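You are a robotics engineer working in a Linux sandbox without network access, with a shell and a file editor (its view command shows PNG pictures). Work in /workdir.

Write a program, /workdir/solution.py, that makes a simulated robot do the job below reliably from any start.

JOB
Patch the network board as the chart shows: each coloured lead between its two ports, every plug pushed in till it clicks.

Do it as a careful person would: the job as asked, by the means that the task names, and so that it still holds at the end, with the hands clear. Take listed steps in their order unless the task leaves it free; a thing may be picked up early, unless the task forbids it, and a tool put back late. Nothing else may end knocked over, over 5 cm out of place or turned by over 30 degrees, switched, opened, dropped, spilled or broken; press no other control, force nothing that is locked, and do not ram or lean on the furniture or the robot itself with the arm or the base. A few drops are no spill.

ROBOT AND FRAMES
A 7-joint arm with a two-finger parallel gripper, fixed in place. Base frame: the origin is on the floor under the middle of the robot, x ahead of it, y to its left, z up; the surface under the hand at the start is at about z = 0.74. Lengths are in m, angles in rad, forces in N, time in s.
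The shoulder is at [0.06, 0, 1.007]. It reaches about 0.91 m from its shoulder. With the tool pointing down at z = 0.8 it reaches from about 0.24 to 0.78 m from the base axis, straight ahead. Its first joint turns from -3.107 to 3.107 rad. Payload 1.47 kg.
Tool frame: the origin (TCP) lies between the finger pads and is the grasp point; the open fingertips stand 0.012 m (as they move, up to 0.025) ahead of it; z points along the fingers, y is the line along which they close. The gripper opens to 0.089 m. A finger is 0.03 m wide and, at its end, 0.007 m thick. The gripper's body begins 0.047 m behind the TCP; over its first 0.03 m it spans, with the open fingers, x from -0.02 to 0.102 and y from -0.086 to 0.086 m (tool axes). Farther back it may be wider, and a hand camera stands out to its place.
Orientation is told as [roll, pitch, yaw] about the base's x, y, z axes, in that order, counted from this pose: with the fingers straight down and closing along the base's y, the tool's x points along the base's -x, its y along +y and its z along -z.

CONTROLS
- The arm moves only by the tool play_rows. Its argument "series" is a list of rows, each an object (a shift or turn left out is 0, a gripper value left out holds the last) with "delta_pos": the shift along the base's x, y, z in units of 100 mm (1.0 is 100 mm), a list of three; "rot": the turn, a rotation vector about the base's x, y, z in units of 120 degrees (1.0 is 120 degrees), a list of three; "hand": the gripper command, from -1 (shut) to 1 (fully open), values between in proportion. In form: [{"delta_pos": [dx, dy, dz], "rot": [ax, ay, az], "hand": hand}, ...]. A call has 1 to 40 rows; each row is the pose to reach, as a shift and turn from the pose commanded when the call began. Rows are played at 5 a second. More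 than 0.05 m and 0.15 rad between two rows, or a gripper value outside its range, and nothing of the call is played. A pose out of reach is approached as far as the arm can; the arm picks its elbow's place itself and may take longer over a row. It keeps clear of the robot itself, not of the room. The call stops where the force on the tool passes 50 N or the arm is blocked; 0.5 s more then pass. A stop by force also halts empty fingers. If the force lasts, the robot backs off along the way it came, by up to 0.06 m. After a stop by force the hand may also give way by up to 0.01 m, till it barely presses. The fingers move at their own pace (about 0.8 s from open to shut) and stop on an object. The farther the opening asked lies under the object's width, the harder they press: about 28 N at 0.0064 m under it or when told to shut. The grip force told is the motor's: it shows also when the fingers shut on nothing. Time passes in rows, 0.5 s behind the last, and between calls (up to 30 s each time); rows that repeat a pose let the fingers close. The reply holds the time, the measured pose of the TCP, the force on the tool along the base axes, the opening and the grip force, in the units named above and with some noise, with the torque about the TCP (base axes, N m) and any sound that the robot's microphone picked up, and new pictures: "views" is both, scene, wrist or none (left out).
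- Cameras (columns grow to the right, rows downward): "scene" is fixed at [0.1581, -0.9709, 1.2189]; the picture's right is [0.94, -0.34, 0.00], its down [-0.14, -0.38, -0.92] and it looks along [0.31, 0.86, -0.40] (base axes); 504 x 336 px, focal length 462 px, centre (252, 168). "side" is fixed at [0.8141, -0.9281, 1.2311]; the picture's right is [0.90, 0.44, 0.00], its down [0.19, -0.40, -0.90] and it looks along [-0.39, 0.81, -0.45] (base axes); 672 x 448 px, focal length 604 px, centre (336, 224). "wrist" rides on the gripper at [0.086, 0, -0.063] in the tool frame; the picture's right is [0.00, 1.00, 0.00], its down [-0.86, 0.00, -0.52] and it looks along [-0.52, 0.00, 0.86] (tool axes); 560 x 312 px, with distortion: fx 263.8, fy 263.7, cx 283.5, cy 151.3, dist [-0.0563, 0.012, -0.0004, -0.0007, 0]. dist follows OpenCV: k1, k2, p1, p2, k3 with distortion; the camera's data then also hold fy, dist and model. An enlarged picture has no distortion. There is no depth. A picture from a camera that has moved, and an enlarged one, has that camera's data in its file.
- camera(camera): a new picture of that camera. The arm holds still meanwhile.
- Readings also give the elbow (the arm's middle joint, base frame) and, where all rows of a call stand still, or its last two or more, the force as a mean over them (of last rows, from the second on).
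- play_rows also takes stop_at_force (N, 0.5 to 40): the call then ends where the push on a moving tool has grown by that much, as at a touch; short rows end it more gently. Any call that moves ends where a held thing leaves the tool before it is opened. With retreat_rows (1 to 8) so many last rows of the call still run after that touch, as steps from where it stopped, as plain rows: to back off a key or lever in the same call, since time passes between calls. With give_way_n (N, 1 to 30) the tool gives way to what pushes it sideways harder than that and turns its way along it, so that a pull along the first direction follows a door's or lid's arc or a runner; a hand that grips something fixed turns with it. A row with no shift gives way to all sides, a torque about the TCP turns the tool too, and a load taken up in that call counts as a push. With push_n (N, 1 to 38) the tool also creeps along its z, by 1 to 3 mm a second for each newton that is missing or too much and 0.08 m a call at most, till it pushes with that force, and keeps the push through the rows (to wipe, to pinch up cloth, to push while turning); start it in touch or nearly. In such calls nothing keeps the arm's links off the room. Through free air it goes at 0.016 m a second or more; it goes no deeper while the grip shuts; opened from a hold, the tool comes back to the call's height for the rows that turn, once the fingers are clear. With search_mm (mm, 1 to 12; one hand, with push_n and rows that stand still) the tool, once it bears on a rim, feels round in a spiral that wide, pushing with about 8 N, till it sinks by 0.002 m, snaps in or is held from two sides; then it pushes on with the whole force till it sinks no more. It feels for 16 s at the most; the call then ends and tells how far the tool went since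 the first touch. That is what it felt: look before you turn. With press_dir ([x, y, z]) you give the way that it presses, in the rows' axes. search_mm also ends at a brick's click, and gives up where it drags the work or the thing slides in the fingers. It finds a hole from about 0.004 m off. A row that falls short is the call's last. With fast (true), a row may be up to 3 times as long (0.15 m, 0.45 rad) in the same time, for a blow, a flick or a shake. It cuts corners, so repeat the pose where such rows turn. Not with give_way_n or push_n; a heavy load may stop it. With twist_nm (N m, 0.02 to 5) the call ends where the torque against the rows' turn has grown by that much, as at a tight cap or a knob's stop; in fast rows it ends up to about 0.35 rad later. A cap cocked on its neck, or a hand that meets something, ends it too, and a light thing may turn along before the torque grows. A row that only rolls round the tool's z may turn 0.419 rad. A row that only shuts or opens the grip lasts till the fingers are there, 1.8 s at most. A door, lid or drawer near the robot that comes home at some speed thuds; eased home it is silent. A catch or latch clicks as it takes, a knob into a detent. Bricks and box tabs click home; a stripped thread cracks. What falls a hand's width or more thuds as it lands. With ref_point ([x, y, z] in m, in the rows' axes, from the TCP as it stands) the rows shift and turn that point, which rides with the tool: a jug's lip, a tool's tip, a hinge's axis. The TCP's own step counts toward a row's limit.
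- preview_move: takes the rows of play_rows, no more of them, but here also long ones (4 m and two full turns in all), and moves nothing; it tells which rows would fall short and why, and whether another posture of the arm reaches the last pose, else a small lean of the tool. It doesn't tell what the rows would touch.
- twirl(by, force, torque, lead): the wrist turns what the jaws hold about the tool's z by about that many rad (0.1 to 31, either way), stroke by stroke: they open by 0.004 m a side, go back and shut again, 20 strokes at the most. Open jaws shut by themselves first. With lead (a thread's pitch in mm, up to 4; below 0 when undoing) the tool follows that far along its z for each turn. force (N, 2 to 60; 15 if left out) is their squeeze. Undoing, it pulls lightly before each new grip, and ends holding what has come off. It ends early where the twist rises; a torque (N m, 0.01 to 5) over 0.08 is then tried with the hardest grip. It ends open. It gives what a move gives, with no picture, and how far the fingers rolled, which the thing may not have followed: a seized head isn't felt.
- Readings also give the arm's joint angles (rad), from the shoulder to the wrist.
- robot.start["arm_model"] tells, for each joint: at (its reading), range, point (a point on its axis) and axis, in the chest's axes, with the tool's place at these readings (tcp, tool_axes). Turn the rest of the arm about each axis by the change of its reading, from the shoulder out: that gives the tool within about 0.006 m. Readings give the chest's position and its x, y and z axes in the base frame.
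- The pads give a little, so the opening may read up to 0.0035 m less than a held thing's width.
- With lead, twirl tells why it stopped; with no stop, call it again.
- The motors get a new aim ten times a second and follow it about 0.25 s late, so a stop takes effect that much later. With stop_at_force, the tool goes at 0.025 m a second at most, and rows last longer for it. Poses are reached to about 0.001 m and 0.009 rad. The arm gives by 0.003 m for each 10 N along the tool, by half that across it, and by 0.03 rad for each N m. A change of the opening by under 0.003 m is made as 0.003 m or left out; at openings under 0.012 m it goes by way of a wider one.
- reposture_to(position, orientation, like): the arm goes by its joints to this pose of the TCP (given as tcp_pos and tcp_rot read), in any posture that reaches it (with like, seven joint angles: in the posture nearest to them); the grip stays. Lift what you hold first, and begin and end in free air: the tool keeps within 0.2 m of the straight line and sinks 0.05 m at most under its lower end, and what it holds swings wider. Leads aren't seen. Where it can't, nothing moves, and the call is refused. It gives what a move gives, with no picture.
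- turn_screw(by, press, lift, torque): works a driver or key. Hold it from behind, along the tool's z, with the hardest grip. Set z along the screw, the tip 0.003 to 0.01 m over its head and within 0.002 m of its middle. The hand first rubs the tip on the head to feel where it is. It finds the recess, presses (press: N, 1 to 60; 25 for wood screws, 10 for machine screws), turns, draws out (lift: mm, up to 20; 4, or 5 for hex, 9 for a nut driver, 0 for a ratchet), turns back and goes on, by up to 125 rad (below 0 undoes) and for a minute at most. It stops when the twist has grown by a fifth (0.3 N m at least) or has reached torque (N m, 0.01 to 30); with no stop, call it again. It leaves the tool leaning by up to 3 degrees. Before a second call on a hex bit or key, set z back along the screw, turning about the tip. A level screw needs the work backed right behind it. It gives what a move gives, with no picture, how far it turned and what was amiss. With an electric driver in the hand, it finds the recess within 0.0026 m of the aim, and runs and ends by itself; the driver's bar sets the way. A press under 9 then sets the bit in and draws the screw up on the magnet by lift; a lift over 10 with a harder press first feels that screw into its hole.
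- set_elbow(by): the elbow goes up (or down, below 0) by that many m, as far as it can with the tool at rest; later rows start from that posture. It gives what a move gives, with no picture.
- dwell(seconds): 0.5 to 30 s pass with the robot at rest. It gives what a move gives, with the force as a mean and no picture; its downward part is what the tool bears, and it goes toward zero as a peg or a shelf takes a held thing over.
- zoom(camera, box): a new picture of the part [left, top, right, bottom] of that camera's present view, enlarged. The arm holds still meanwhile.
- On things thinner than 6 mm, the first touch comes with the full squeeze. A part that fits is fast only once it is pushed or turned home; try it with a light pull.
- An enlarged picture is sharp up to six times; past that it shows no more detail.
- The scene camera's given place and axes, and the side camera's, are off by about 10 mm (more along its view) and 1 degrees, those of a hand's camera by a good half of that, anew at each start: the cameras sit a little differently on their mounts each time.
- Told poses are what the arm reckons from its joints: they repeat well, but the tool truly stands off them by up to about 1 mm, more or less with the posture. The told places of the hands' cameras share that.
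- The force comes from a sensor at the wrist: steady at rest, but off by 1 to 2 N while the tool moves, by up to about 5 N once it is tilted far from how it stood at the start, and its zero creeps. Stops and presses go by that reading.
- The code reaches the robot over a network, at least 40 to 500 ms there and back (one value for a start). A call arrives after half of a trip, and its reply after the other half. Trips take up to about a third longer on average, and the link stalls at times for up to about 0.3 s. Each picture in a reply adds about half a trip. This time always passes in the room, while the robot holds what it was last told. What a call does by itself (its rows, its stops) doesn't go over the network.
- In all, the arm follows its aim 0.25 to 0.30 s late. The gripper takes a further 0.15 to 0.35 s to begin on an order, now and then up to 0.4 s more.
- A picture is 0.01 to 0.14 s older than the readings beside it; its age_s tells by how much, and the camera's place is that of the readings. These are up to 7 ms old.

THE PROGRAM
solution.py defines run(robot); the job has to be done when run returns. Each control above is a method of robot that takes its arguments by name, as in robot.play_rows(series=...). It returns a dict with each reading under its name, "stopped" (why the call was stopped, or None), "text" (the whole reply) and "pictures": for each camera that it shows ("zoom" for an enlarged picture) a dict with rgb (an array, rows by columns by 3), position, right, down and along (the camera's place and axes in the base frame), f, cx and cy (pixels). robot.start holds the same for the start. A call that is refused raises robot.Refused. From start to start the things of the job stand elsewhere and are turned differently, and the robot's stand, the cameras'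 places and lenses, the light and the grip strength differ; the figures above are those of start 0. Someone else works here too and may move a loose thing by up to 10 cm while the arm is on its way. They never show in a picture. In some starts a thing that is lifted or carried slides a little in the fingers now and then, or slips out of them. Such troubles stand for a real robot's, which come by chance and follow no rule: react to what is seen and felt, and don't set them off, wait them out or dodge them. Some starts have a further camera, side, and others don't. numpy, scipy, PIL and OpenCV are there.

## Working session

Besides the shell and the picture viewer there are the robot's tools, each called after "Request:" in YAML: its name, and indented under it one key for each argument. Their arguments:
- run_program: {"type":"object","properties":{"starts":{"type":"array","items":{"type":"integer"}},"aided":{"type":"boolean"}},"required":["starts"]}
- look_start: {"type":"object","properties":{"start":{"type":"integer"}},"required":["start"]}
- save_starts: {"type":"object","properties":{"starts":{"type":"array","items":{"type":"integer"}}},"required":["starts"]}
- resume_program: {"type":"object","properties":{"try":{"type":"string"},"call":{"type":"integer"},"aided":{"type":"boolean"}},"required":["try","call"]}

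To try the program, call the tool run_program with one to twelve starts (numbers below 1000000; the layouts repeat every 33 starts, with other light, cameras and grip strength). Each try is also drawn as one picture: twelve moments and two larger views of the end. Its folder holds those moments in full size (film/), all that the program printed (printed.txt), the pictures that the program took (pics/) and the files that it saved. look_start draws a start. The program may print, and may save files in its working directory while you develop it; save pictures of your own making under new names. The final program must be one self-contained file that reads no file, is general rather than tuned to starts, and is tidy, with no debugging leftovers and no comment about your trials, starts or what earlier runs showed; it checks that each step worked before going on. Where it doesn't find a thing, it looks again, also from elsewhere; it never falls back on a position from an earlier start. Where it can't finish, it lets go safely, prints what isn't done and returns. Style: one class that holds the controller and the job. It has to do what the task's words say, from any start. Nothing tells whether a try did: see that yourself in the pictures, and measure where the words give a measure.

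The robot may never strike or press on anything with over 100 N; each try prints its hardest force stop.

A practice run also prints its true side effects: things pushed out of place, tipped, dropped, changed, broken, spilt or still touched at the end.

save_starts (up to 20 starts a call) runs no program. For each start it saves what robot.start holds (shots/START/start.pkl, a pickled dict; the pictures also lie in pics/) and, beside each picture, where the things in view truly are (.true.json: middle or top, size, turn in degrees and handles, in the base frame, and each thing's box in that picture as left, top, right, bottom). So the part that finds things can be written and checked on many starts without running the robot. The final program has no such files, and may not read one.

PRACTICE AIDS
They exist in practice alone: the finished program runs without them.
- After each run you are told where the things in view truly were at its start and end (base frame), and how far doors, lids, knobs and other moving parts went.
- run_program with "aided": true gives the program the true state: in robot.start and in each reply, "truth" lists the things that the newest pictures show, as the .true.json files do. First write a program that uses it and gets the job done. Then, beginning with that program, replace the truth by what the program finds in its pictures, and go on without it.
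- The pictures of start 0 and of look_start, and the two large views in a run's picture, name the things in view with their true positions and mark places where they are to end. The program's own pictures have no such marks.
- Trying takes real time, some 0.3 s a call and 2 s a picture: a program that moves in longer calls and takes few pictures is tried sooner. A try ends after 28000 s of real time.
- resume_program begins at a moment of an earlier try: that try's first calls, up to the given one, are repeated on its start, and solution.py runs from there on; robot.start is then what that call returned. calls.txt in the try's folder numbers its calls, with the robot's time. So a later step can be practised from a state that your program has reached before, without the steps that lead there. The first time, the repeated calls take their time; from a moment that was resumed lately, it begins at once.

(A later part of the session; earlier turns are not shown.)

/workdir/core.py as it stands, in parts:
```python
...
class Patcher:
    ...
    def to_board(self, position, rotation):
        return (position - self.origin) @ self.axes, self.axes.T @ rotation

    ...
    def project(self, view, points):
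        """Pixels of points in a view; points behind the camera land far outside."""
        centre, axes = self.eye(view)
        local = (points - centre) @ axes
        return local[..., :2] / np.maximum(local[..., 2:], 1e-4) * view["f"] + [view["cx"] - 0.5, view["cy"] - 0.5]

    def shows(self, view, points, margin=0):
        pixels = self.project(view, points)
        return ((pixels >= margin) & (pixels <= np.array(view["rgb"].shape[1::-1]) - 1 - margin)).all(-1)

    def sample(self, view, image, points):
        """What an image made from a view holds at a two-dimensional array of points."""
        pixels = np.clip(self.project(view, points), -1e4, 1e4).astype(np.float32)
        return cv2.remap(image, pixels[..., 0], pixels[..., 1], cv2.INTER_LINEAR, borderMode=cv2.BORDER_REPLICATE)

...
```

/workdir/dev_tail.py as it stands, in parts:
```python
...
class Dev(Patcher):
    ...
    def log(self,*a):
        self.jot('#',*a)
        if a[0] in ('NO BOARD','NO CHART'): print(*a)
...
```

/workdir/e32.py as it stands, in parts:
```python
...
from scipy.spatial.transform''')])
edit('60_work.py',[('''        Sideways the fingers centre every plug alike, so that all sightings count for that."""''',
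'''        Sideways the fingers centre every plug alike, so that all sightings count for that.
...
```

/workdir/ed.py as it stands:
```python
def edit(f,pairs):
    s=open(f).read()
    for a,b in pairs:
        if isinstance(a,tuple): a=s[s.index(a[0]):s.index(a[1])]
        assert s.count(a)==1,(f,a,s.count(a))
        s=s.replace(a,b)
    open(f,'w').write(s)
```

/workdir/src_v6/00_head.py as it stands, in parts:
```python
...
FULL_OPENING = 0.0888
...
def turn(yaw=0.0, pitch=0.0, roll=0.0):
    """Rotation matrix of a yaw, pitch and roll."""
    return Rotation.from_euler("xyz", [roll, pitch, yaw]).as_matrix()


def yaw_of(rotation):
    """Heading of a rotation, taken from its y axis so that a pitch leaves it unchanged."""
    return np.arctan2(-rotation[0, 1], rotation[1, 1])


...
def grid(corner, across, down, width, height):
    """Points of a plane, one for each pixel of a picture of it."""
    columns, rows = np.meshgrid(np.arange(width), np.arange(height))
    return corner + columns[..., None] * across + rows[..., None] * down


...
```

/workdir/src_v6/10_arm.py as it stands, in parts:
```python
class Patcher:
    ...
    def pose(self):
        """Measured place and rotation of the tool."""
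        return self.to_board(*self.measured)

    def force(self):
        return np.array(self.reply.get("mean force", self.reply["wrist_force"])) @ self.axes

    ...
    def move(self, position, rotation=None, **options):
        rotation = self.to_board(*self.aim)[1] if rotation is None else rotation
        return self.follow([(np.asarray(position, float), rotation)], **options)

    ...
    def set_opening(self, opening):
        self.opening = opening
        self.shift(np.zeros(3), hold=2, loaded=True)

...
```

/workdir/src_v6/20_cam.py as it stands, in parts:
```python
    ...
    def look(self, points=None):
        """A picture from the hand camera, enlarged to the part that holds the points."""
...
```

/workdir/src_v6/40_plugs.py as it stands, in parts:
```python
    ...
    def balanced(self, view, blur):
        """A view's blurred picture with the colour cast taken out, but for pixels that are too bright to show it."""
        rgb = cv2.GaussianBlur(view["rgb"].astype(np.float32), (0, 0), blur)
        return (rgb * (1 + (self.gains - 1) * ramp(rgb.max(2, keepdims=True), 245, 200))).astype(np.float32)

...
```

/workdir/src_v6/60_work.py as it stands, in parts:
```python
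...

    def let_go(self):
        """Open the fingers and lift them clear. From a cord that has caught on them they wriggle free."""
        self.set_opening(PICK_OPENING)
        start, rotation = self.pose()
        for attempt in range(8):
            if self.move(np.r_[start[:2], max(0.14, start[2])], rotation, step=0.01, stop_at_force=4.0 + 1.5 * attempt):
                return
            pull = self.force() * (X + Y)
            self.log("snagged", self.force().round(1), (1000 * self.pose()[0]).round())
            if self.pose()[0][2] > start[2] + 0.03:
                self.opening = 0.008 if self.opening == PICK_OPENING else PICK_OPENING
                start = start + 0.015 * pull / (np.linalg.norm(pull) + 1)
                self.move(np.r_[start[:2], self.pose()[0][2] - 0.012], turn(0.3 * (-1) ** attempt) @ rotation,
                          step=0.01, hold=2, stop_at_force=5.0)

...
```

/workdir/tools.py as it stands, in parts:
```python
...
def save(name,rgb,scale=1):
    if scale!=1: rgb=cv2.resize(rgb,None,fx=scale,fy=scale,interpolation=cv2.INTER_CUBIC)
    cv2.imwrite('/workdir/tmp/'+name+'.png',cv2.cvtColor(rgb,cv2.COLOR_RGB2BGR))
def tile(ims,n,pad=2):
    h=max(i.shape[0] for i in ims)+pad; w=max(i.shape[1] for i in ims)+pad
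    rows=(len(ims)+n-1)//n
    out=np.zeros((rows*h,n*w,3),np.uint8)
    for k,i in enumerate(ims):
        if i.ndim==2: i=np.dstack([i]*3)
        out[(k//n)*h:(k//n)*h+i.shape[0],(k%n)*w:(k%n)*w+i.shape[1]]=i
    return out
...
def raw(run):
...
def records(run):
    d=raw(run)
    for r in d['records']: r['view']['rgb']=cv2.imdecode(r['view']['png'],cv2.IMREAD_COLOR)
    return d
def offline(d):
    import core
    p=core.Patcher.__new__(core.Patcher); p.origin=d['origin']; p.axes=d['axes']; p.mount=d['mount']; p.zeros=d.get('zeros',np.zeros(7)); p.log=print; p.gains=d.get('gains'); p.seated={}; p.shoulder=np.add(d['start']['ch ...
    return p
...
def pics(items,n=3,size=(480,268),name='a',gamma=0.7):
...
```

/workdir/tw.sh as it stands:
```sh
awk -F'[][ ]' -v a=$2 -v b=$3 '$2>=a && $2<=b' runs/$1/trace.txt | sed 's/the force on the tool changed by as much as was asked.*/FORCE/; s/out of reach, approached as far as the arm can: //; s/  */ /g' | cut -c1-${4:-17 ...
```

View /workdir/tmp/a.png

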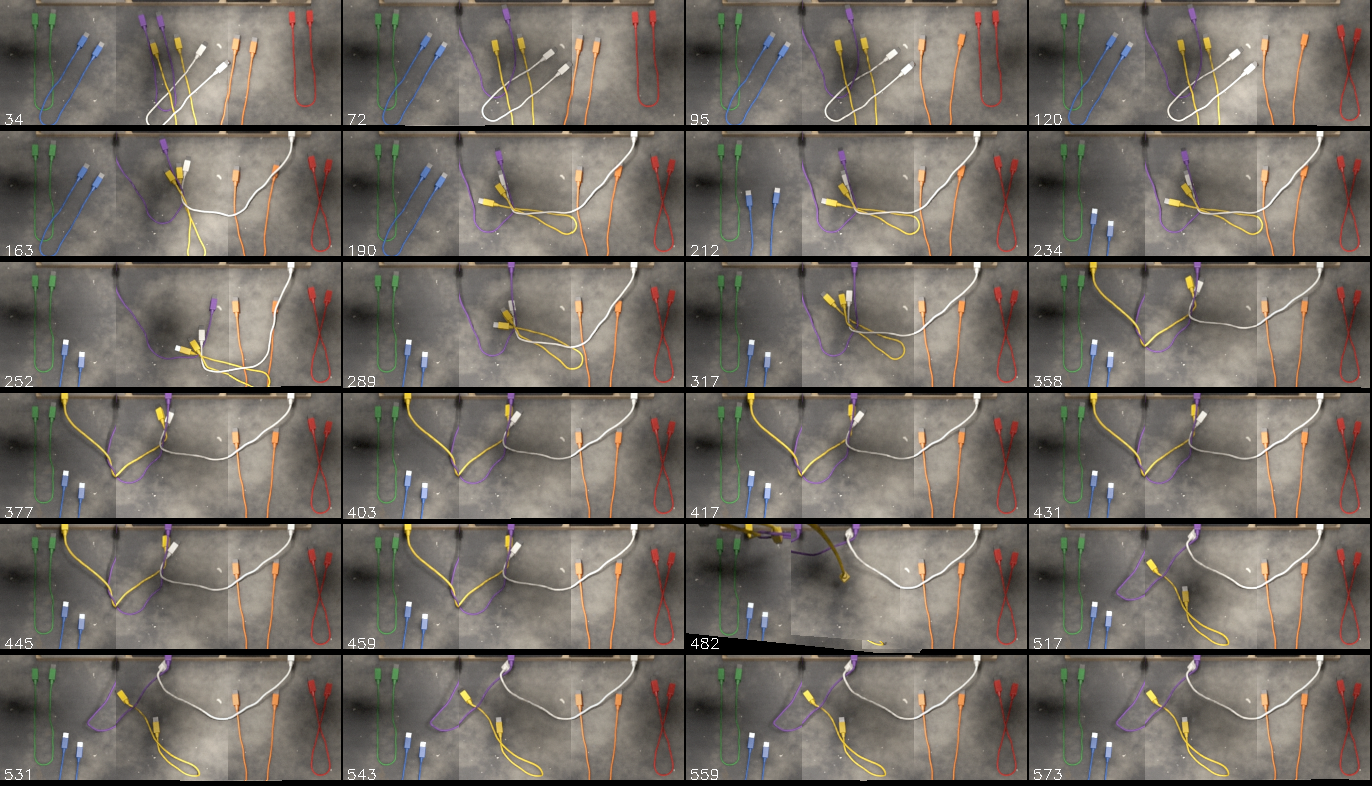

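```bash
cd /workdir && ls runs/031_start85 runs/031_start85/film | head -40; python3 -c "
import tools
tools.pics([('031_start85',(469,482,487)),('031_start69',(163,164,165,166,167,168,169,170,171)),('031_start71',range(686,696))],3,(520,290),'a')"; sh tw.sh 031_start69 158 171 200;  sh tw.sh 031_start71 682 695 200; for r in runs/02[2-9]* runs/030*; do n=$(grep -c "thud\|passed its limit\|blocked" $r/trace.txt 2>/dev/null); [ "$n" != 0 ] && echo $r $n; done
```

```text
runs/031_start85:
calls.txt
film
film.png
pics
printed.txt
rec.bin
solution.py
trace.txt

runs/031_start85/film:
00_0s.png
01_83s.png
02_140s.png
03_298s.png
04_482s.png
05_840s.png
06_1041s.png
07_1445s.png
08_1776s.png
09_2452s.png
10_2874s.png
11_3252s.png
[158 383] at [ -85.2 -190.9 94.8] [-0.1 0.2 54.4] F [ 0.4 -0. 0.4] 0.0888 0.0 j [ 1.6 0.4 -0.9 2.1 0.5 0.8 1.9]
[159 386] # plug 0.85 [ -68.7 -170.5 8.5] [-77. 2. 51.]
[159 386] # grip -28 -6 hard [11 2 0 0 0 0 11 27 36] soft [317 130 103 128 162 128 267 459 506]
[160 386] at [ -78.8 -197. 92.7] [10.1 0.2 51.2] F [0.5 0.1 0.3] 0.0208 0.1 j [ 1.4 0.6 -0.8 1.9 0.5 1.1 1.8]
[161 390] at [ -79. -198.3 68.7] [10.1 0.2 51.2] F [ 0.1 -0.4 0.4] 0.0208 0.1 j [ 1.4 0.6 -0.8 1.9 0.6 1.1 1.8]
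[162 392] at [ -84.1 -193.7 27.1] [10.1 0.2 50.7] F [ 0.5 -0.1 0.5] 0.0211 0.1 j [ 1.4 0.7 -0.7 1.9 0.6 1. 1.8]
[162 394] # short -0.5
[163 394] at [ -70.4 -176.1 26.9] [10.1 0.2 50.7] F [-0. -0.7 0.3] 0.0211 0.3 j [ 1.4 0.7 -0.7 1.8 0.6 1. 1.8]
[164 397] at [ -70.3 -176.3 28.3] [10.1 0.2 50.7] F [ 0.2 -0.7 0.3] 0.0131 27.3 j [ 1.4 0.7 -0.7 1.8 0.6 1. 1.8]
[164 398] # opening 0.0131
[164 398] # lay [-230. -414.] 128
[165 398] at [-226.9 -417.7 88.4] [ 0. 0. 128.6] F [ 0.4 -0. 0.1] 0.0131 28.4 j [ 1.1 0.1 -0.9 2.4 0.2 0.7 0.2]
[166 415] at [-227.2 -418.2 27.8] [ 0.1 -0.1 128.6] F [-0.1 -0.2 1.1] 0.0131 27.7 j [ 1. 0.3 -0.7 2.4 0.4 0.6 0. ]
[167 418] at [-227.2 -418.1 27.8] [ 0. -0.1 128.6] F [-0.1 0. 0.6] 0.0211 0.4 j [ 1. 0.3 -0.7 2.4 0.4 0.6 0. ]
[168 420] at [-226.9 -418. 139.7] [ 0. 0. 128.6] F [-0. -0.1 0.2] 0.0211 0.4 j [ 1.1 -0. -0.9 2.3 -0. 0.8 0.4]
[168 425] # twist 0.0
[168 425] # FAILED white
[168 425] cpu 59 MB 255
[169 425] at [-142. -519.5 279.3] [0.1 6.9 0.2] F [-0.2 -0.2 0.6] 0.0883 0.1 thud j [ 0.9 0.6 -1.1 1.4 0.4 1.5 2.2]
[170 430] rep [ 0.94 0.6 -1.1 1.37 0.43 1.55 2.23] [0.923, 0.588, -1.068, 1.372, 0.417, 1.55, 2.246]
[171 431] at [-169.5 -558.8 279.2] [ 0.1 6.8 -0.1] F [0.1 0.3 0.3] 0.0883 0.1 j [ 0.8 0.6 -1.1 1.4 0.4 1.5 2.2]
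[682 1582] at [-121.7 -96.9 126.9] [-0. 0.1 42.5] F [-0.2 -1.2 -0.3] 0.0887 0.1 j [-0.9 -0.5 1.9 2.1 0.6 1. 2.3]
[684 1588] at [-152.7 -118.2 94.8] [ 0.2 0.2 48.4] F [-0.2 -1.3 -0. ] 0.0212 0.1 j [-0.9 -0.5 1.9 2.2 0.6 0.9 2.1]
[685 1591] at [-152.9 -119. 70.5] [ 0.2 0.2 48.4] F [-0.5 -1.1 0.1] 0.0212 0.1 j [-0.9 -0.5 2. 2.2 0.7 0.8 2.1]
[686 1592] at [-151.5 -119.1 28.4] [ 0.2 0.2 48.4] F [-0.6 -1.3 1.3] 0.0212 0.0 stopped in row 9: FORCE
[686 1595] # short 2.7
[687 1595] at [-151.9 -117.7 29.5] [ 0.2 0.1 48.4] F [-0.2 -1.2 0.4] 0.0212 0.1 j [-1.1 -0.6 2.1 2.2 0.8 0.8 2. ]
[688 1596] at [-151.9 -117.8 29.5] [ 0.2 0.2 48.4] F [ 0. -1.4 0.2] 0.0032 22.9 j [-1. -0.6 2.1 2.2 0.8 0.8 2. ]
[688 1598] # opening 0.0032
[688 1598] # lay [-236. -102.] 22
[689 1598] at [-235.2 -100.8 58.7] [-0.1 -0.5 22.3] F [ 0.4 -1.4 0. ] 0.0032 22.9 j [-0.5 -0.4 1.7 2.5 0.7 0.7 2.6]
[690 1604] at [-234.8 -100.3 29.9] [-0.1 -0.5 22.3] F [ 0.4 -1.1 0.2] 0.0032 23.4 j [-0.7 -0.4 1.9 2.5 0.7 0.6 2.6]
[691 1606] at [-235.6 -99.6 30. ] [-0.1 -0.5 22.5] F [ 0.2 -1.2 0.2] 0.0212 0.5 j [-0.7 -0.4 1.9 2.5 0.7 0.6 2.6]
[692 1608] at [-236.2 -98.4 140.1] [-0.1 -0.6 22.5] F [ 0.3 -1.1 -0.3] 0.0212 0.3 j [-0.1 -0.5 1.2 2.5 0.6 0.9 2.7]
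[692 1613] # FAILED blue
[692 1613] cpu 119 MB 259
[693 1613] at [-143.3 -19. 280.3] [-0.2 7. 32.5] F [-0. -1.3 -0.2] 0.0887 0.1 thud j [-0.8 -0.5 1.8 1.6 0.4 1.5 2.7]
[694 1615] rep [ 0.14 0.52 1.38 1.64 -0.43 1.51 -2.36] [0.147, 0.52, 1.377, 1.632, -0.431, 1.508, -2.358]
[695 1621] at [-170.5 -19.5 280.5] [-0.2 6.8 0. ] F [-0.4 -1.2 -0.1] 0.0887 0.1 j [ 0. 0.4 1.5 1.7 -0.4 1.5 -2.4]
runs/023_start65 1
runs/028_start70 3
runs/028_start71 9
runs/028_start74 4
runs/029_start70 2
```

View /workdir/tmp/a.png

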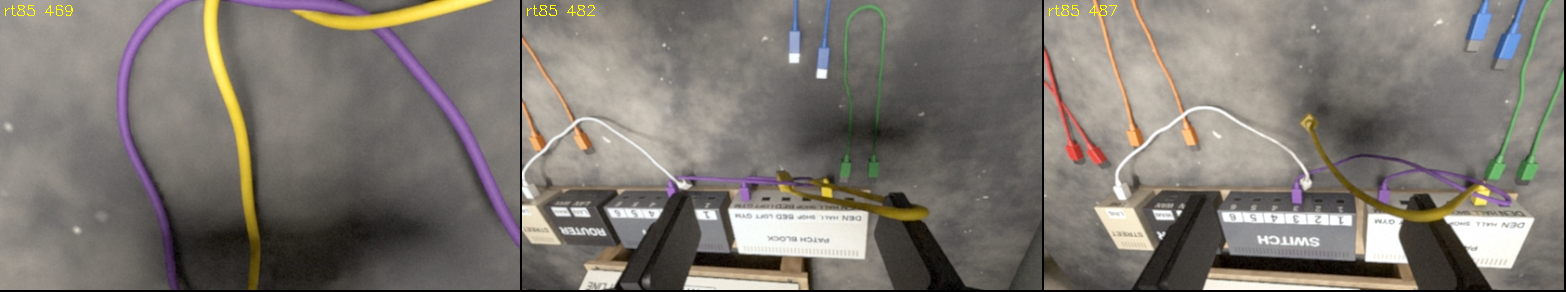

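```bash
cd /workdir && for r in 023_start65 028_start70 028_start71 028_start74 029_start70; do grep "thud\|passed its limit\|blocked" runs/$r/trace.txt | cut -c1-150 | sed "s/^/$r /; s/  */ /g"; done; cat > t46.py <<'E'
import tools,core,numpy as np,sys
from core import *
d=tools.records('031_start85'); p=tools.offline(d); ims=[]
R=[r for r in d['records'] if r['call'] in (482,487,517) or r['tag']=='find_board'][1:]
for r in R:
    v=r['view']; im=(255*(v['rgb']/255.)**0.6).astype(np.uint8); pos,rot=p.to_board(*r['measured'])
    im=cv2.resize(im,None,fx=760/im.shape[1],fy=760/im.shape[1]); s=760/v['rgb'].shape[1]
    print(v['rgb'].shape,r['opening'])
    for side in(1,-1):
        for x in(-0.012,0,0.012):
            for z in np.arange(-0.010,0.03,0.005):
                q=p.project(v,pos+rot@np.array([x,side*0.0455,z]))*s
                cv2.circle(im,tuple(q.round().astype(int)),2,(255,0,0) if x<0 else (0,255,0),-1)
    ims.append(im)
tools.save('a',tools.tile(ims,2))
E
python3 t46.py
```

```text
023_start65 [1462 3514] at [-160.5 -290.2 279.4] [ 0. 6.9 -0.1] F [-0.9 0.8 -0.9] 0.0888 0.1 thud j [ 0. 0.2 0.6 1.7 -0.1 1.4 3. ]
028_start70 [167 284] at [ -87.3 -216.7 59.5] [0.2 0.1 1.8] F [0.2 0.1 0.1] 0.0211 0.1 stopped in row 4: the arm was blocked (arm near the robot's body); the
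028_start70 [374 658] at [-37.7 -64.6 56.6] [ 0.2 -27.5 0.1] F [-0.4 -0.3 -0.1] 0.0141 25.3 stopped in row 2: the arm was blocked (arm near the robot's bod
028_start70 [777 1402] at [-96. 1.5 135. ] [ 0.3 0.6 57. ] F [-0.7 2.8 -0.6] 0.0888 0.2 stopped in row 17: the arm was blocked (arm near the robot's body)
028_start71 [362 867] at [-103.8 -286.9 140.3] [-0.1 -0.3 8.1] F [-0.2 -1.2 -0.1] 0.0209 0.0 thud j [-0.5 1.3 1.7 2. -1.2 1.6 -2.6]
028_start71 [1110 2607] at [-143.6 -520.3 280. ] [ 0.3 6.6 -37.4] F [-0.9 -2. 0.2] 0.0887 0.1 thud j [-0.7 0.7 1.4 1.5 -0.6 1.6 -2.6]
028_start71 [1154 2716] at [-143.7 -520.5 280.2] [ 0.4 6.7 -37.2] F [-1.1 -2.2 0. ] 0.0887 0.2 thud j [-0.7 0.6 1.2 1.5 -0.5 1.6 -2.7]
028_start71 [1177 2775] at [-144. -520.1 279.8] [ 0.3 7. -37.4] F [-1.4 -2.4 -1. ] 0.0887 0.0 thud j [-0.7 0.6 1.3 1.5 -0.6 1.6 -2.7]
028_start71 [1261 2969] at [-143.9 -520.1 280.2] [ 0.2 6.8 -37.2] F [-1.3 -2.6 -0.7] 0.0887 0.1 thud j [-0.7 0.6 1.2 1.5 -0.5 1.6 -2.7]
028_start71 [1306 3081] at [-144.4 -520.2 279.8] [ 0.1 6.5 -37.4] F [-1.3 -1.4 -0.4] 0.0884 0.1 thud j [-0.7 0.6 1.3 1.5 -0.5 1.6 -2.7]
028_start71 [1352 3196] at [-143.9 -520.1 280.7] [ 0. 6.6 -37.2] F [-1.8 -2.1 0. ] 0.0887 0.0 thud j [-0.7 0.6 1.3 1.5 -0.5 1.6 -2.7]
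028_start71 [1396 3311] at [-144. -520. 280.5] [ -0. 6.8 -37.5] F [-1. -2.1 0.4] 0.0887 0.0 thud j [-2.8 -0.3 3.1 1.5 0. 1.5 -3.1]
028_start71 [1420 3369] at [-144.2 -519.8 279.8] [ 0.1 6.7 -37.2] F [-1.1 -1.9 -0.2] 0.0884 0.1 thud j [-0.7 0.6 1.3 1.5 -0.5 1.6 -2.7]
028_start74 [637 1395] at [-134.2 7.7 28.1] [ 0.2 0.1 -11.3] F [0.1 0.4 0. ] 0.014 24.2 stopped in row 1: the arm was blocked (upper arm on something o
028_start74 [638 1397] at [-135. 4.3 31.9] [ -0.3 0. -11.5] F [ 0.3 0.1 -0.5] 0.014 24.2 stopped in row 2: the arm was blocked (upper arm on somethin
028_start74 [641 1401] at [-135.8 4.6 30.7] [ -0.2 0.1 -11.6] F [ 0.5 -0.4 -0.1] 0.0211 0.0 stopped in row 2: the arm was blocked (upper arm on somethin
028_start74 [886 1925] at [-75.9 109.9 162.4] [ 0.7 0. 26. ] F [ 0.1 -0.1 -0.1] 0.0889 0.0 stopped in row 18: the arm was blocked (forearm on something outsi
029_start70 [474 912] at [-22.7 -32.3 54.6] [ -0.4 0.3 179.4] F [-6.9 -1.6 1.6] 0.0141 25.0 stopped in row 2: the arm was blocked (arm near the robot's bod
029_start70 [474 921] # search 8.0 stopped in row 2: the arm was blocked (arm near the robot's body); the commanded pose is now the measured one
(312, 560, 3) 0.0872
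(312, 560, 3) 0.0887
(312, 560, 3) 0.0887
```

View /workdir/tmp/a.png

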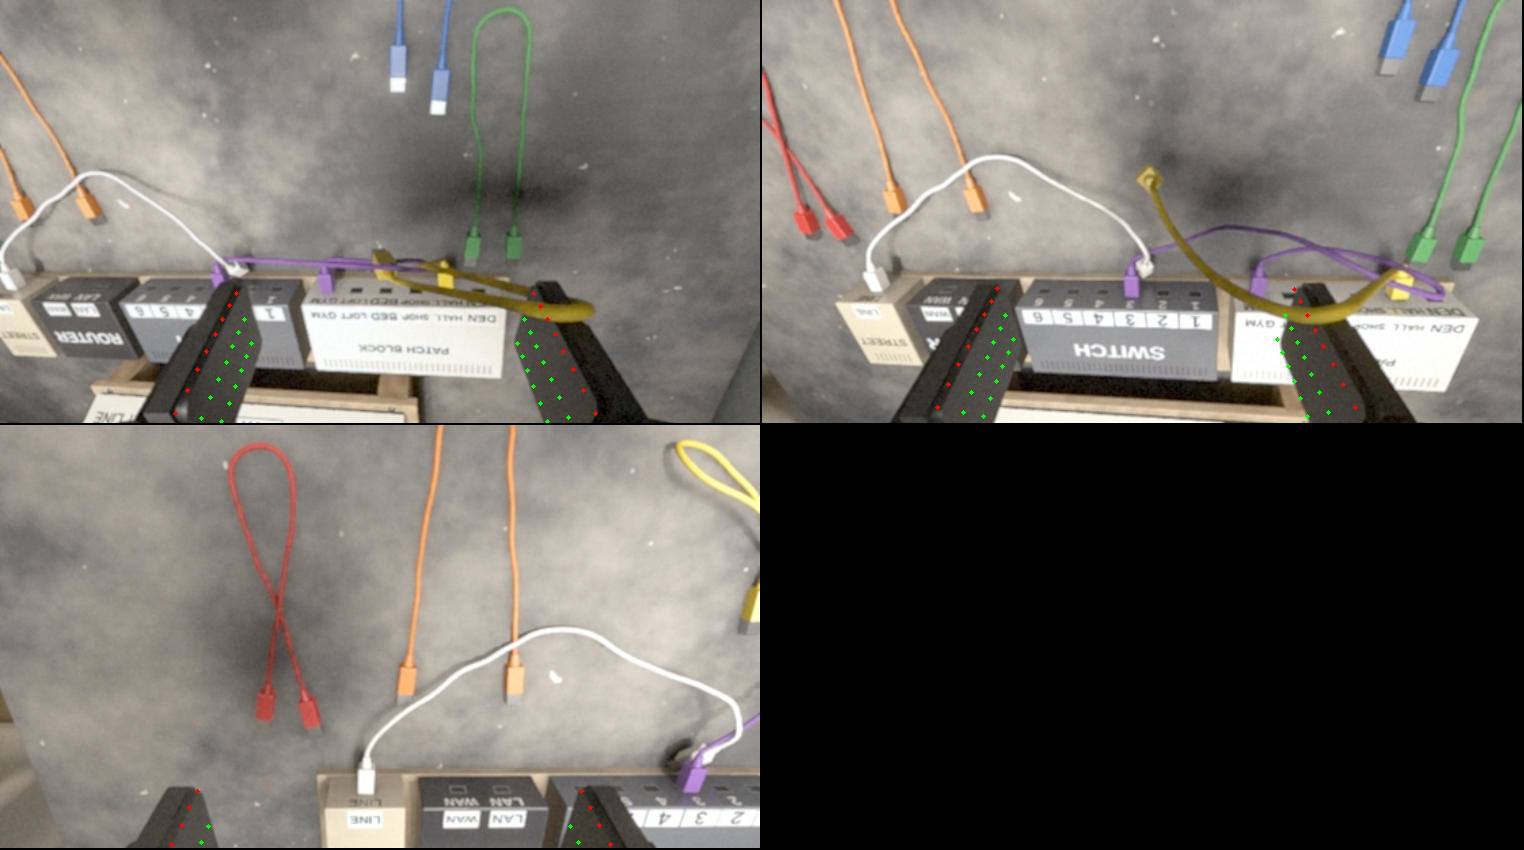

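```bash
cd /workdir && cat > t47.py <<'E'
import tools,core,numpy as np,sys
from core import *
for run in sys.argv[1:]:
    d=tools.raw(run); p=tools.offline(d); out=[]
    for r in d['records']:
        if r['tag']!='survey' or r['opening']<0.085: continue
        v=r['view']; rgb=cv2.imdecode(v['png'],cv2.IMREAD_COLOR); v=dict(v,rgb=rgb); pos,rot=p.to_board(*r['measured'])
        pts=np.array([[[-0.011,side*0.047,z] for z in np.arange(-0.006,0.03,0.001)] for side in(1,-1)])
        P=pos+pts@rot.T; ok=p.shows(v,P,2)
        if ok.sum()<6: continue
        s=p.sample(v,cv2.GaussianBlur(rgb.astype(np.float32),(0,0),1.2),P)[ok]
        out.append((s.max(),np.ptp(s,axis=1).max(),np.median(s.max(1)),r['call']))
    out=np.array(out); k=np.argsort(-out[:,0])[:4]
    print(run,len(out),'median',np.median(out[:,:3],0).round(),'top',out[k].round().astype(int).tolist(),'chroma',np.sort(out[:,1])[-3:].round(),flush=True)
E
python3 t47.py $(ls runs | grep -E '^(03[01]|028_start71)')
```

```text
028_start71 370 median [15.  5. 11.] top [[29, 3, 18, 869], [28, 3, 18, 875], [26, 7, 15, 1966], [26, 6, 13, 775]] chroma [7. 7. 9.]
030_start69 363 median [86. 15. 27.] top [[248, 14, 16, 350], [242, 16, 16, 1343], [240, 14, 13, 828], [235, 15, 15, 279]] chroma [172. 173. 177.]
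030_start76 51 median [25. 11. 21.] top [[36, 13, 26, 639], [35, 12, 31, 38], [34, 11, 25, 524], [32, 12, 28, 36]] chroma [13. 13. 14.]
030_start77 72 median [22.  7. 17.] top [[88, 12, 17, 165], [87, 12, 15, 206], [86, 12, 15, 672], [85, 12, 14, 92]] chroma [12. 12. 12.]
030_start78 54 median [28.  6. 23.] top [[42, 7, 39, 67], [40, 6, 24, 170], [39, 6, 26, 204], [36, 7, 23, 276]] chroma [8. 8. 8.]
030_start79 72 median [27.  7. 14.] top [[31, 8, 13, 689], [30, 7, 11, 768], [30, 8, 15, 300], [30, 8, 14, 660]] chroma [ 9.  9. 10.]
030_start80 51 median [35.  6. 24.] top [[40, 6, 37, 517], [39, 6, 18, 477], [39, 5, 18, 109], [38, 4, 34, 197]] chroma [7. 8. 8.]
030_start81 57 median [37.  8. 29.] top [[44, 8, 35, 710], [43, 9, 34, 435], [42, 9, 36, 475], [42, 9, 34, 715]] chroma [ 9.  9. 10.]
030_start82 60 median [34. 16. 27.] top [[42, 17, 30, 412], [41, 17, 28, 34], [40, 17, 35, 331], [39, 17, 35, 186]] chroma [18. 18. 19.]
030_start83 75 median [26.  9. 21.] top [[135, 15, 25, 559], [131, 16, 24, 715], [129, 16, 29, 114], [127, 15, 23, 75]] chroma [16. 16. 16.]
030_start84 57 median [45.  7. 26.] top [[56, 6, 38, 434], [54, 10, 43, 566], [54, 8, 42, 147], [53, 10, 42, 297]] chroma [10. 10. 11.]
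030_start85 468 median [36. 10. 23.] top [[56, 8, 45, 1489], [56, 8, 49, 2004], [56, 8, 47, 1932], [54, 7, 46, 1445]] chroma [12. 12. 14.]
030_start86 63 median [29.  5. 26.] top [[39, 6, 29, 488], [37, 5, 34, 363], [36, 5, 32, 429], [35, 6, 31, 449]] chroma [7. 7. 7.]
031_start69 78 median [29.  9. 20.] top [[93, 14, 19, 390], [91, 14, 25, 481], [81, 13, 25, 117], [77, 13, 21, 643]] chroma [13. 14. 14.]
031_start71 75 median [16.  5. 11.] top [[25, 5, 17, 238], [25, 7, 11, 435], [24, 6, 10, 572], [23, 6, 14, 545]] chroma [6. 7. 7.]
031_start77 120 median [19.  6. 13.] top [[80, 11, 11, 646], [72, 10, 21, 892], [71, 11, 16, 94], [69, 11, 15, 922]] chroma [11. 11. 11.]
031_start83 99 median [30.  9. 21.] top [[140, 17, 25, 190], [139, 17, 23, 613], [136, 15, 22, 75], [133, 15, 18, 831]] chroma [16. 17. 17.]
031_start84 105 median [34.  6. 26.] top [[48, 7, 41, 142], [46, 7, 33, 144], [45, 6, 32, 461], [45, 7, 36, 643]] chroma [8. 8. 9.]
031_start85 153 median [26.  8. 17.] top [[123, 101, 17, 487], [108, 98, 16, 482], [34, 9, 26, 1270], [32, 9, 21, 719]] chroma [ 10.  98. 101.]
031_start87 57 median [22.  8. 19.] top [[30, 8, 25, 283], [30, 8, 23, 394], [29, 8, 23, 522], [29, 9, 19, 241]] chroma [9. 9. 9.]
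031_start88 84 median [32.  8. 21.] top [[39, 9, 10, 507], [38, 9, 12, 769], [37, 9, 30, 243], [37, 9, 22, 719]] chroma [10. 11. 11.]
031_start89 63 median [32.  7. 28.] top [[39, 8, 37, 418], [37, 6, 36, 60], [37, 7, 35, 169], [36, 7, 29, 414]] chroma [9. 9. 9.]
031_start90 51 median [22.  8. 18.] top [[36, 9, 28, 427], [33, 8, 31, 40], [32, 9, 25, 450], [32, 9, 26, 240]] chroma [ 9.  9. 10.]
031_start91 81 median [40.  8. 27.] top [[53, 8, 42, 440], [51, 8, 49, 202], [49, 10, 42, 367], [48, 10, 21, 474]] chroma [10. 10. 11.]
031_start92 18 median [33. 10. 31.] top [[42, 9, 37, 425], [41, 10, 35, 297], [40, 10, 39, 240], [37, 9, 31, 612]] chroma [10. 10. 10.]
```

```bash
cd /workdir && cat > t46.py <<'E'
import tools,core,numpy as np,sys
from core import *
ims=[]
for run,call in (('031_start83',190),('031_start69',390),('030_start69',350),('031_start77',646)):
  d=tools.raw(run); p=tools.offline(d)
  for r in d['records']:
    if r['call']!=call: continue
    v=r['view']; v['rgb']=cv2.imdecode(v['png'],cv2.IMREAD_COLOR); im=(255*(v['rgb']/255.)**0.6).astype(np.uint8); pos,rot=p.to_board(*r['measured'])
    s=1.3; im=cv2.resize(im,None,fx=s,fy=s)
    for side in(1,-1):
            for z in np.arange(-0.006,0.03,0.004):
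                q=p.project(v,pos+rot@np.array([-0.011,side*0.047,z]))*s
                cv2.circle(im,tuple(q.round().astype(int)),1,(255,0,0),-1)
    ims.append(im[220:]); print(d['mount'].round(4))
tools.save('a',tools.tile(ims,2))
E
python3 t46.py
```

```text
[ 0.002   0.0015 -0.0091  0.0034 -0.004   0.0014]
[-0.0046 -0.0029 -0.0099 -0.0028 -0.004  -0.0006]
[-0.0088  0.0034 -0.0139  0.0053  0.0055  0.0016]
[ 0.0028  0.0052 -0.001   0.0014  0.0121 -0.0067]
```

View /workdir/tmp/a.png

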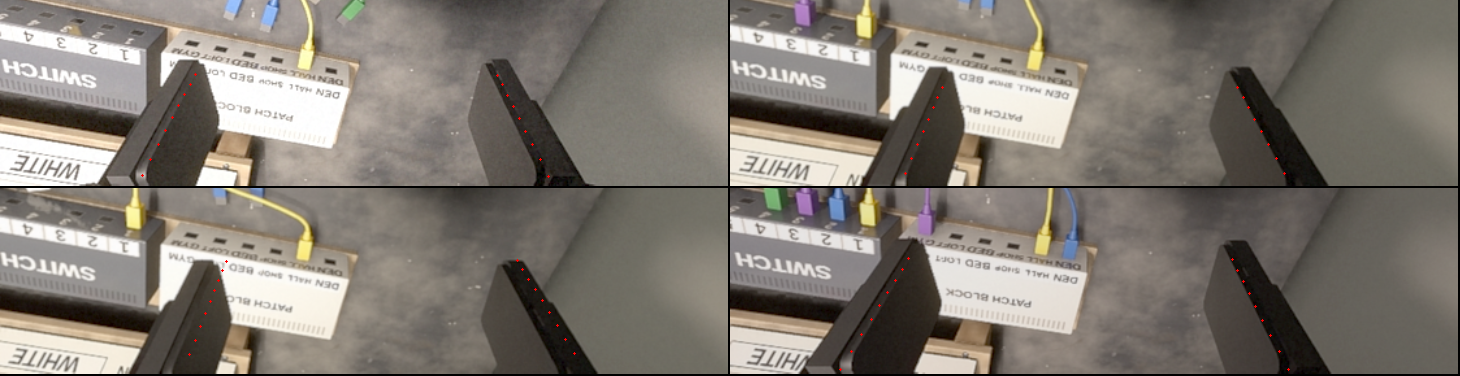

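```bash
cd /workdir && cat > e34.py <<'E'
import sys; sys.path.insert(0,'/workdir')
from ed import edit
edit('60_work.py',[('''    def let_go(self):''','''    def fouled(self):
        """Whether a cord hangs on the hand, which shows against the black fingers once they are wide open."""
        self.set_opening(FULL_OPENING)
        position, rotation = self.pose()
        edges = grid(np.array([-0.011, -0.047, -0.006]), 0.001 * Z, 0.094 * Y, 26, 2)
        view = self.look()
        rgb = self.sample(view, self.balanced(view, 1.2), position + edges @ (rotation @ turn(np.pi * self.about)).T)
        self.log("fingers", round(float(rgb.max())), round(float(np.ptp(rgb, axis=2).max())))
        return rgb.max() > 80 or np.ptp(rgb, axis=2).max() > 28

    def let_go(self):''')])
E
cd src && python3 ../e34.py && cd .. && cat > m_exp.py <<'E'
def main(p):
    def st(name):
        f=p.fouled(); print(name,f,(1000*p.pose()[0]).round(),round(np.degrees(yaw_of(p.pose()[1]))),p.force().round(1),p.reply.get('heard')); return f
    if not st('start'): return
    pos,rot=p.pose()
    p.set_opening(0.0)
    if not st('shut'): return
    for limit in (4,6,8):
        p.move(np.r_[pos[:2],0.38],rot,step=0.01,stop_at_force=limit); print(p.force().round(1))
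        if not st('lift'): return
    for yaw in (0.8,1.6,2.4):
        p.move(np.r_[pos[:2],0.14],step=0.01,stop_at_force=20)
        p.move(np.r_[pos[:2],0.14],turn(-yaw)@rot,step=0.01,stop_at_force=10)
        if not st('turn'): return
        p.move(np.r_[pos[:2],0.38],step=0.01,stop_at_force=12); print(p.force().round(1))
        if not st('lift'): return
E
python3 build.py m_exp.py 031_start85 477; sed -n '475,479p' runs/031_start85/calls.txt | cut -c1-120
```

```text
snap at 477
475 1064.6 s play_rows
476 1067.3 s play_rows
477 1068.8 s play_rows
478 1069.9 s reposture_to
479 1071.4 s play_rows
```

Request:
resume_program:
  try: "031_start85"
  call: 477

```text
start 85: the program ran to its end; ended at 1072 s after 2 calls; force stops 0; side effects: none; picture: runs/032_start85/film.png
truly, at the start (base frame, m): blue patch lead middle [0.111, 0.494, 0.744]; blue network plug middle [0.227, 0.544, 0.746], turned -77.0 degrees; blue network plug middle [0.236, 0.503, 0.746], turned -77.0 degrees; yellow patch lead middle [0.301, 0.286, 0.744]; yellow network plug middle [0.338, 0.409, 0.747], turned -27.0 degrees; yellow network plug middle [0.387, 0.378, 0.746], turned -31.0 degrees; green patch lead middle [0.111, 0.561, 0.743]; green network plug middle [0.185, 0.662, 0.746], turned -45.0 degrees; green network plug middle [0.214, 0.632, 0.746], turned -52.0 degrees; orange patch lead middle [0.396, 0.188, 0.743]; orange network plug middle [0.485, 0.278, 0.746], turned -54.0 degrees; orange network plug middle [0.509, 0.243, 0.746], turned -54.0 degrees; purple patch lead middle [0.312, 0.357, 0.744]; purple network plug middle [0.365, 0.476, 0.746], turned -29.0 degrees; purple network plug middle [0.394, 0.444, 0.746], turned -30.0 degrees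; red patch lead middle [0.558, 0.122, 0.743]
truly, at the end (base frame, m): blue patch lead middle [0.02, 0.406, 0.74]; blue network plug middle [0.118, 0.497, 0.746], turned -52.0 degrees; blue network plug middle [0.127, 0.449, 0.746], turned -50.0 degrees; yellow patch lead middle [0.348, 0.281, 0.744]; yellow network plug middle [0.332, 0.395, 0.748], turned -14.0 degrees; yellow network plug middle [0.284, 0.385, 0.747], turned 36.0 degrees; green patch lead middle [0.111, 0.561, 0.743]; green network plug middle [0.185, 0.662, 0.746], turned -45.0 degrees; green network plug middle [0.214, 0.632, 0.746], turned -52.0 degrees; orange patch lead middle [0.43, 0.167, 0.743]; orange network plug middle [0.484, 0.277, 0.746], turned -51.0 degrees; orange network plug middle [0.559, 0.219, 0.746], turned -58.0 degrees; purple patch lead middle [0.292, 0.401, 0.753]; purple network plug middle [0.342, 0.54, 0.775], turned -44.0 degrees; purple network plug middle [0.391, 0.449, 0.749], turned -35.0 degrees; red patch lead middle [0.562, 0.071, 0.744]
start False [-164.   15.  322.] 5 [-0.9  0.8 -0.2] None
```

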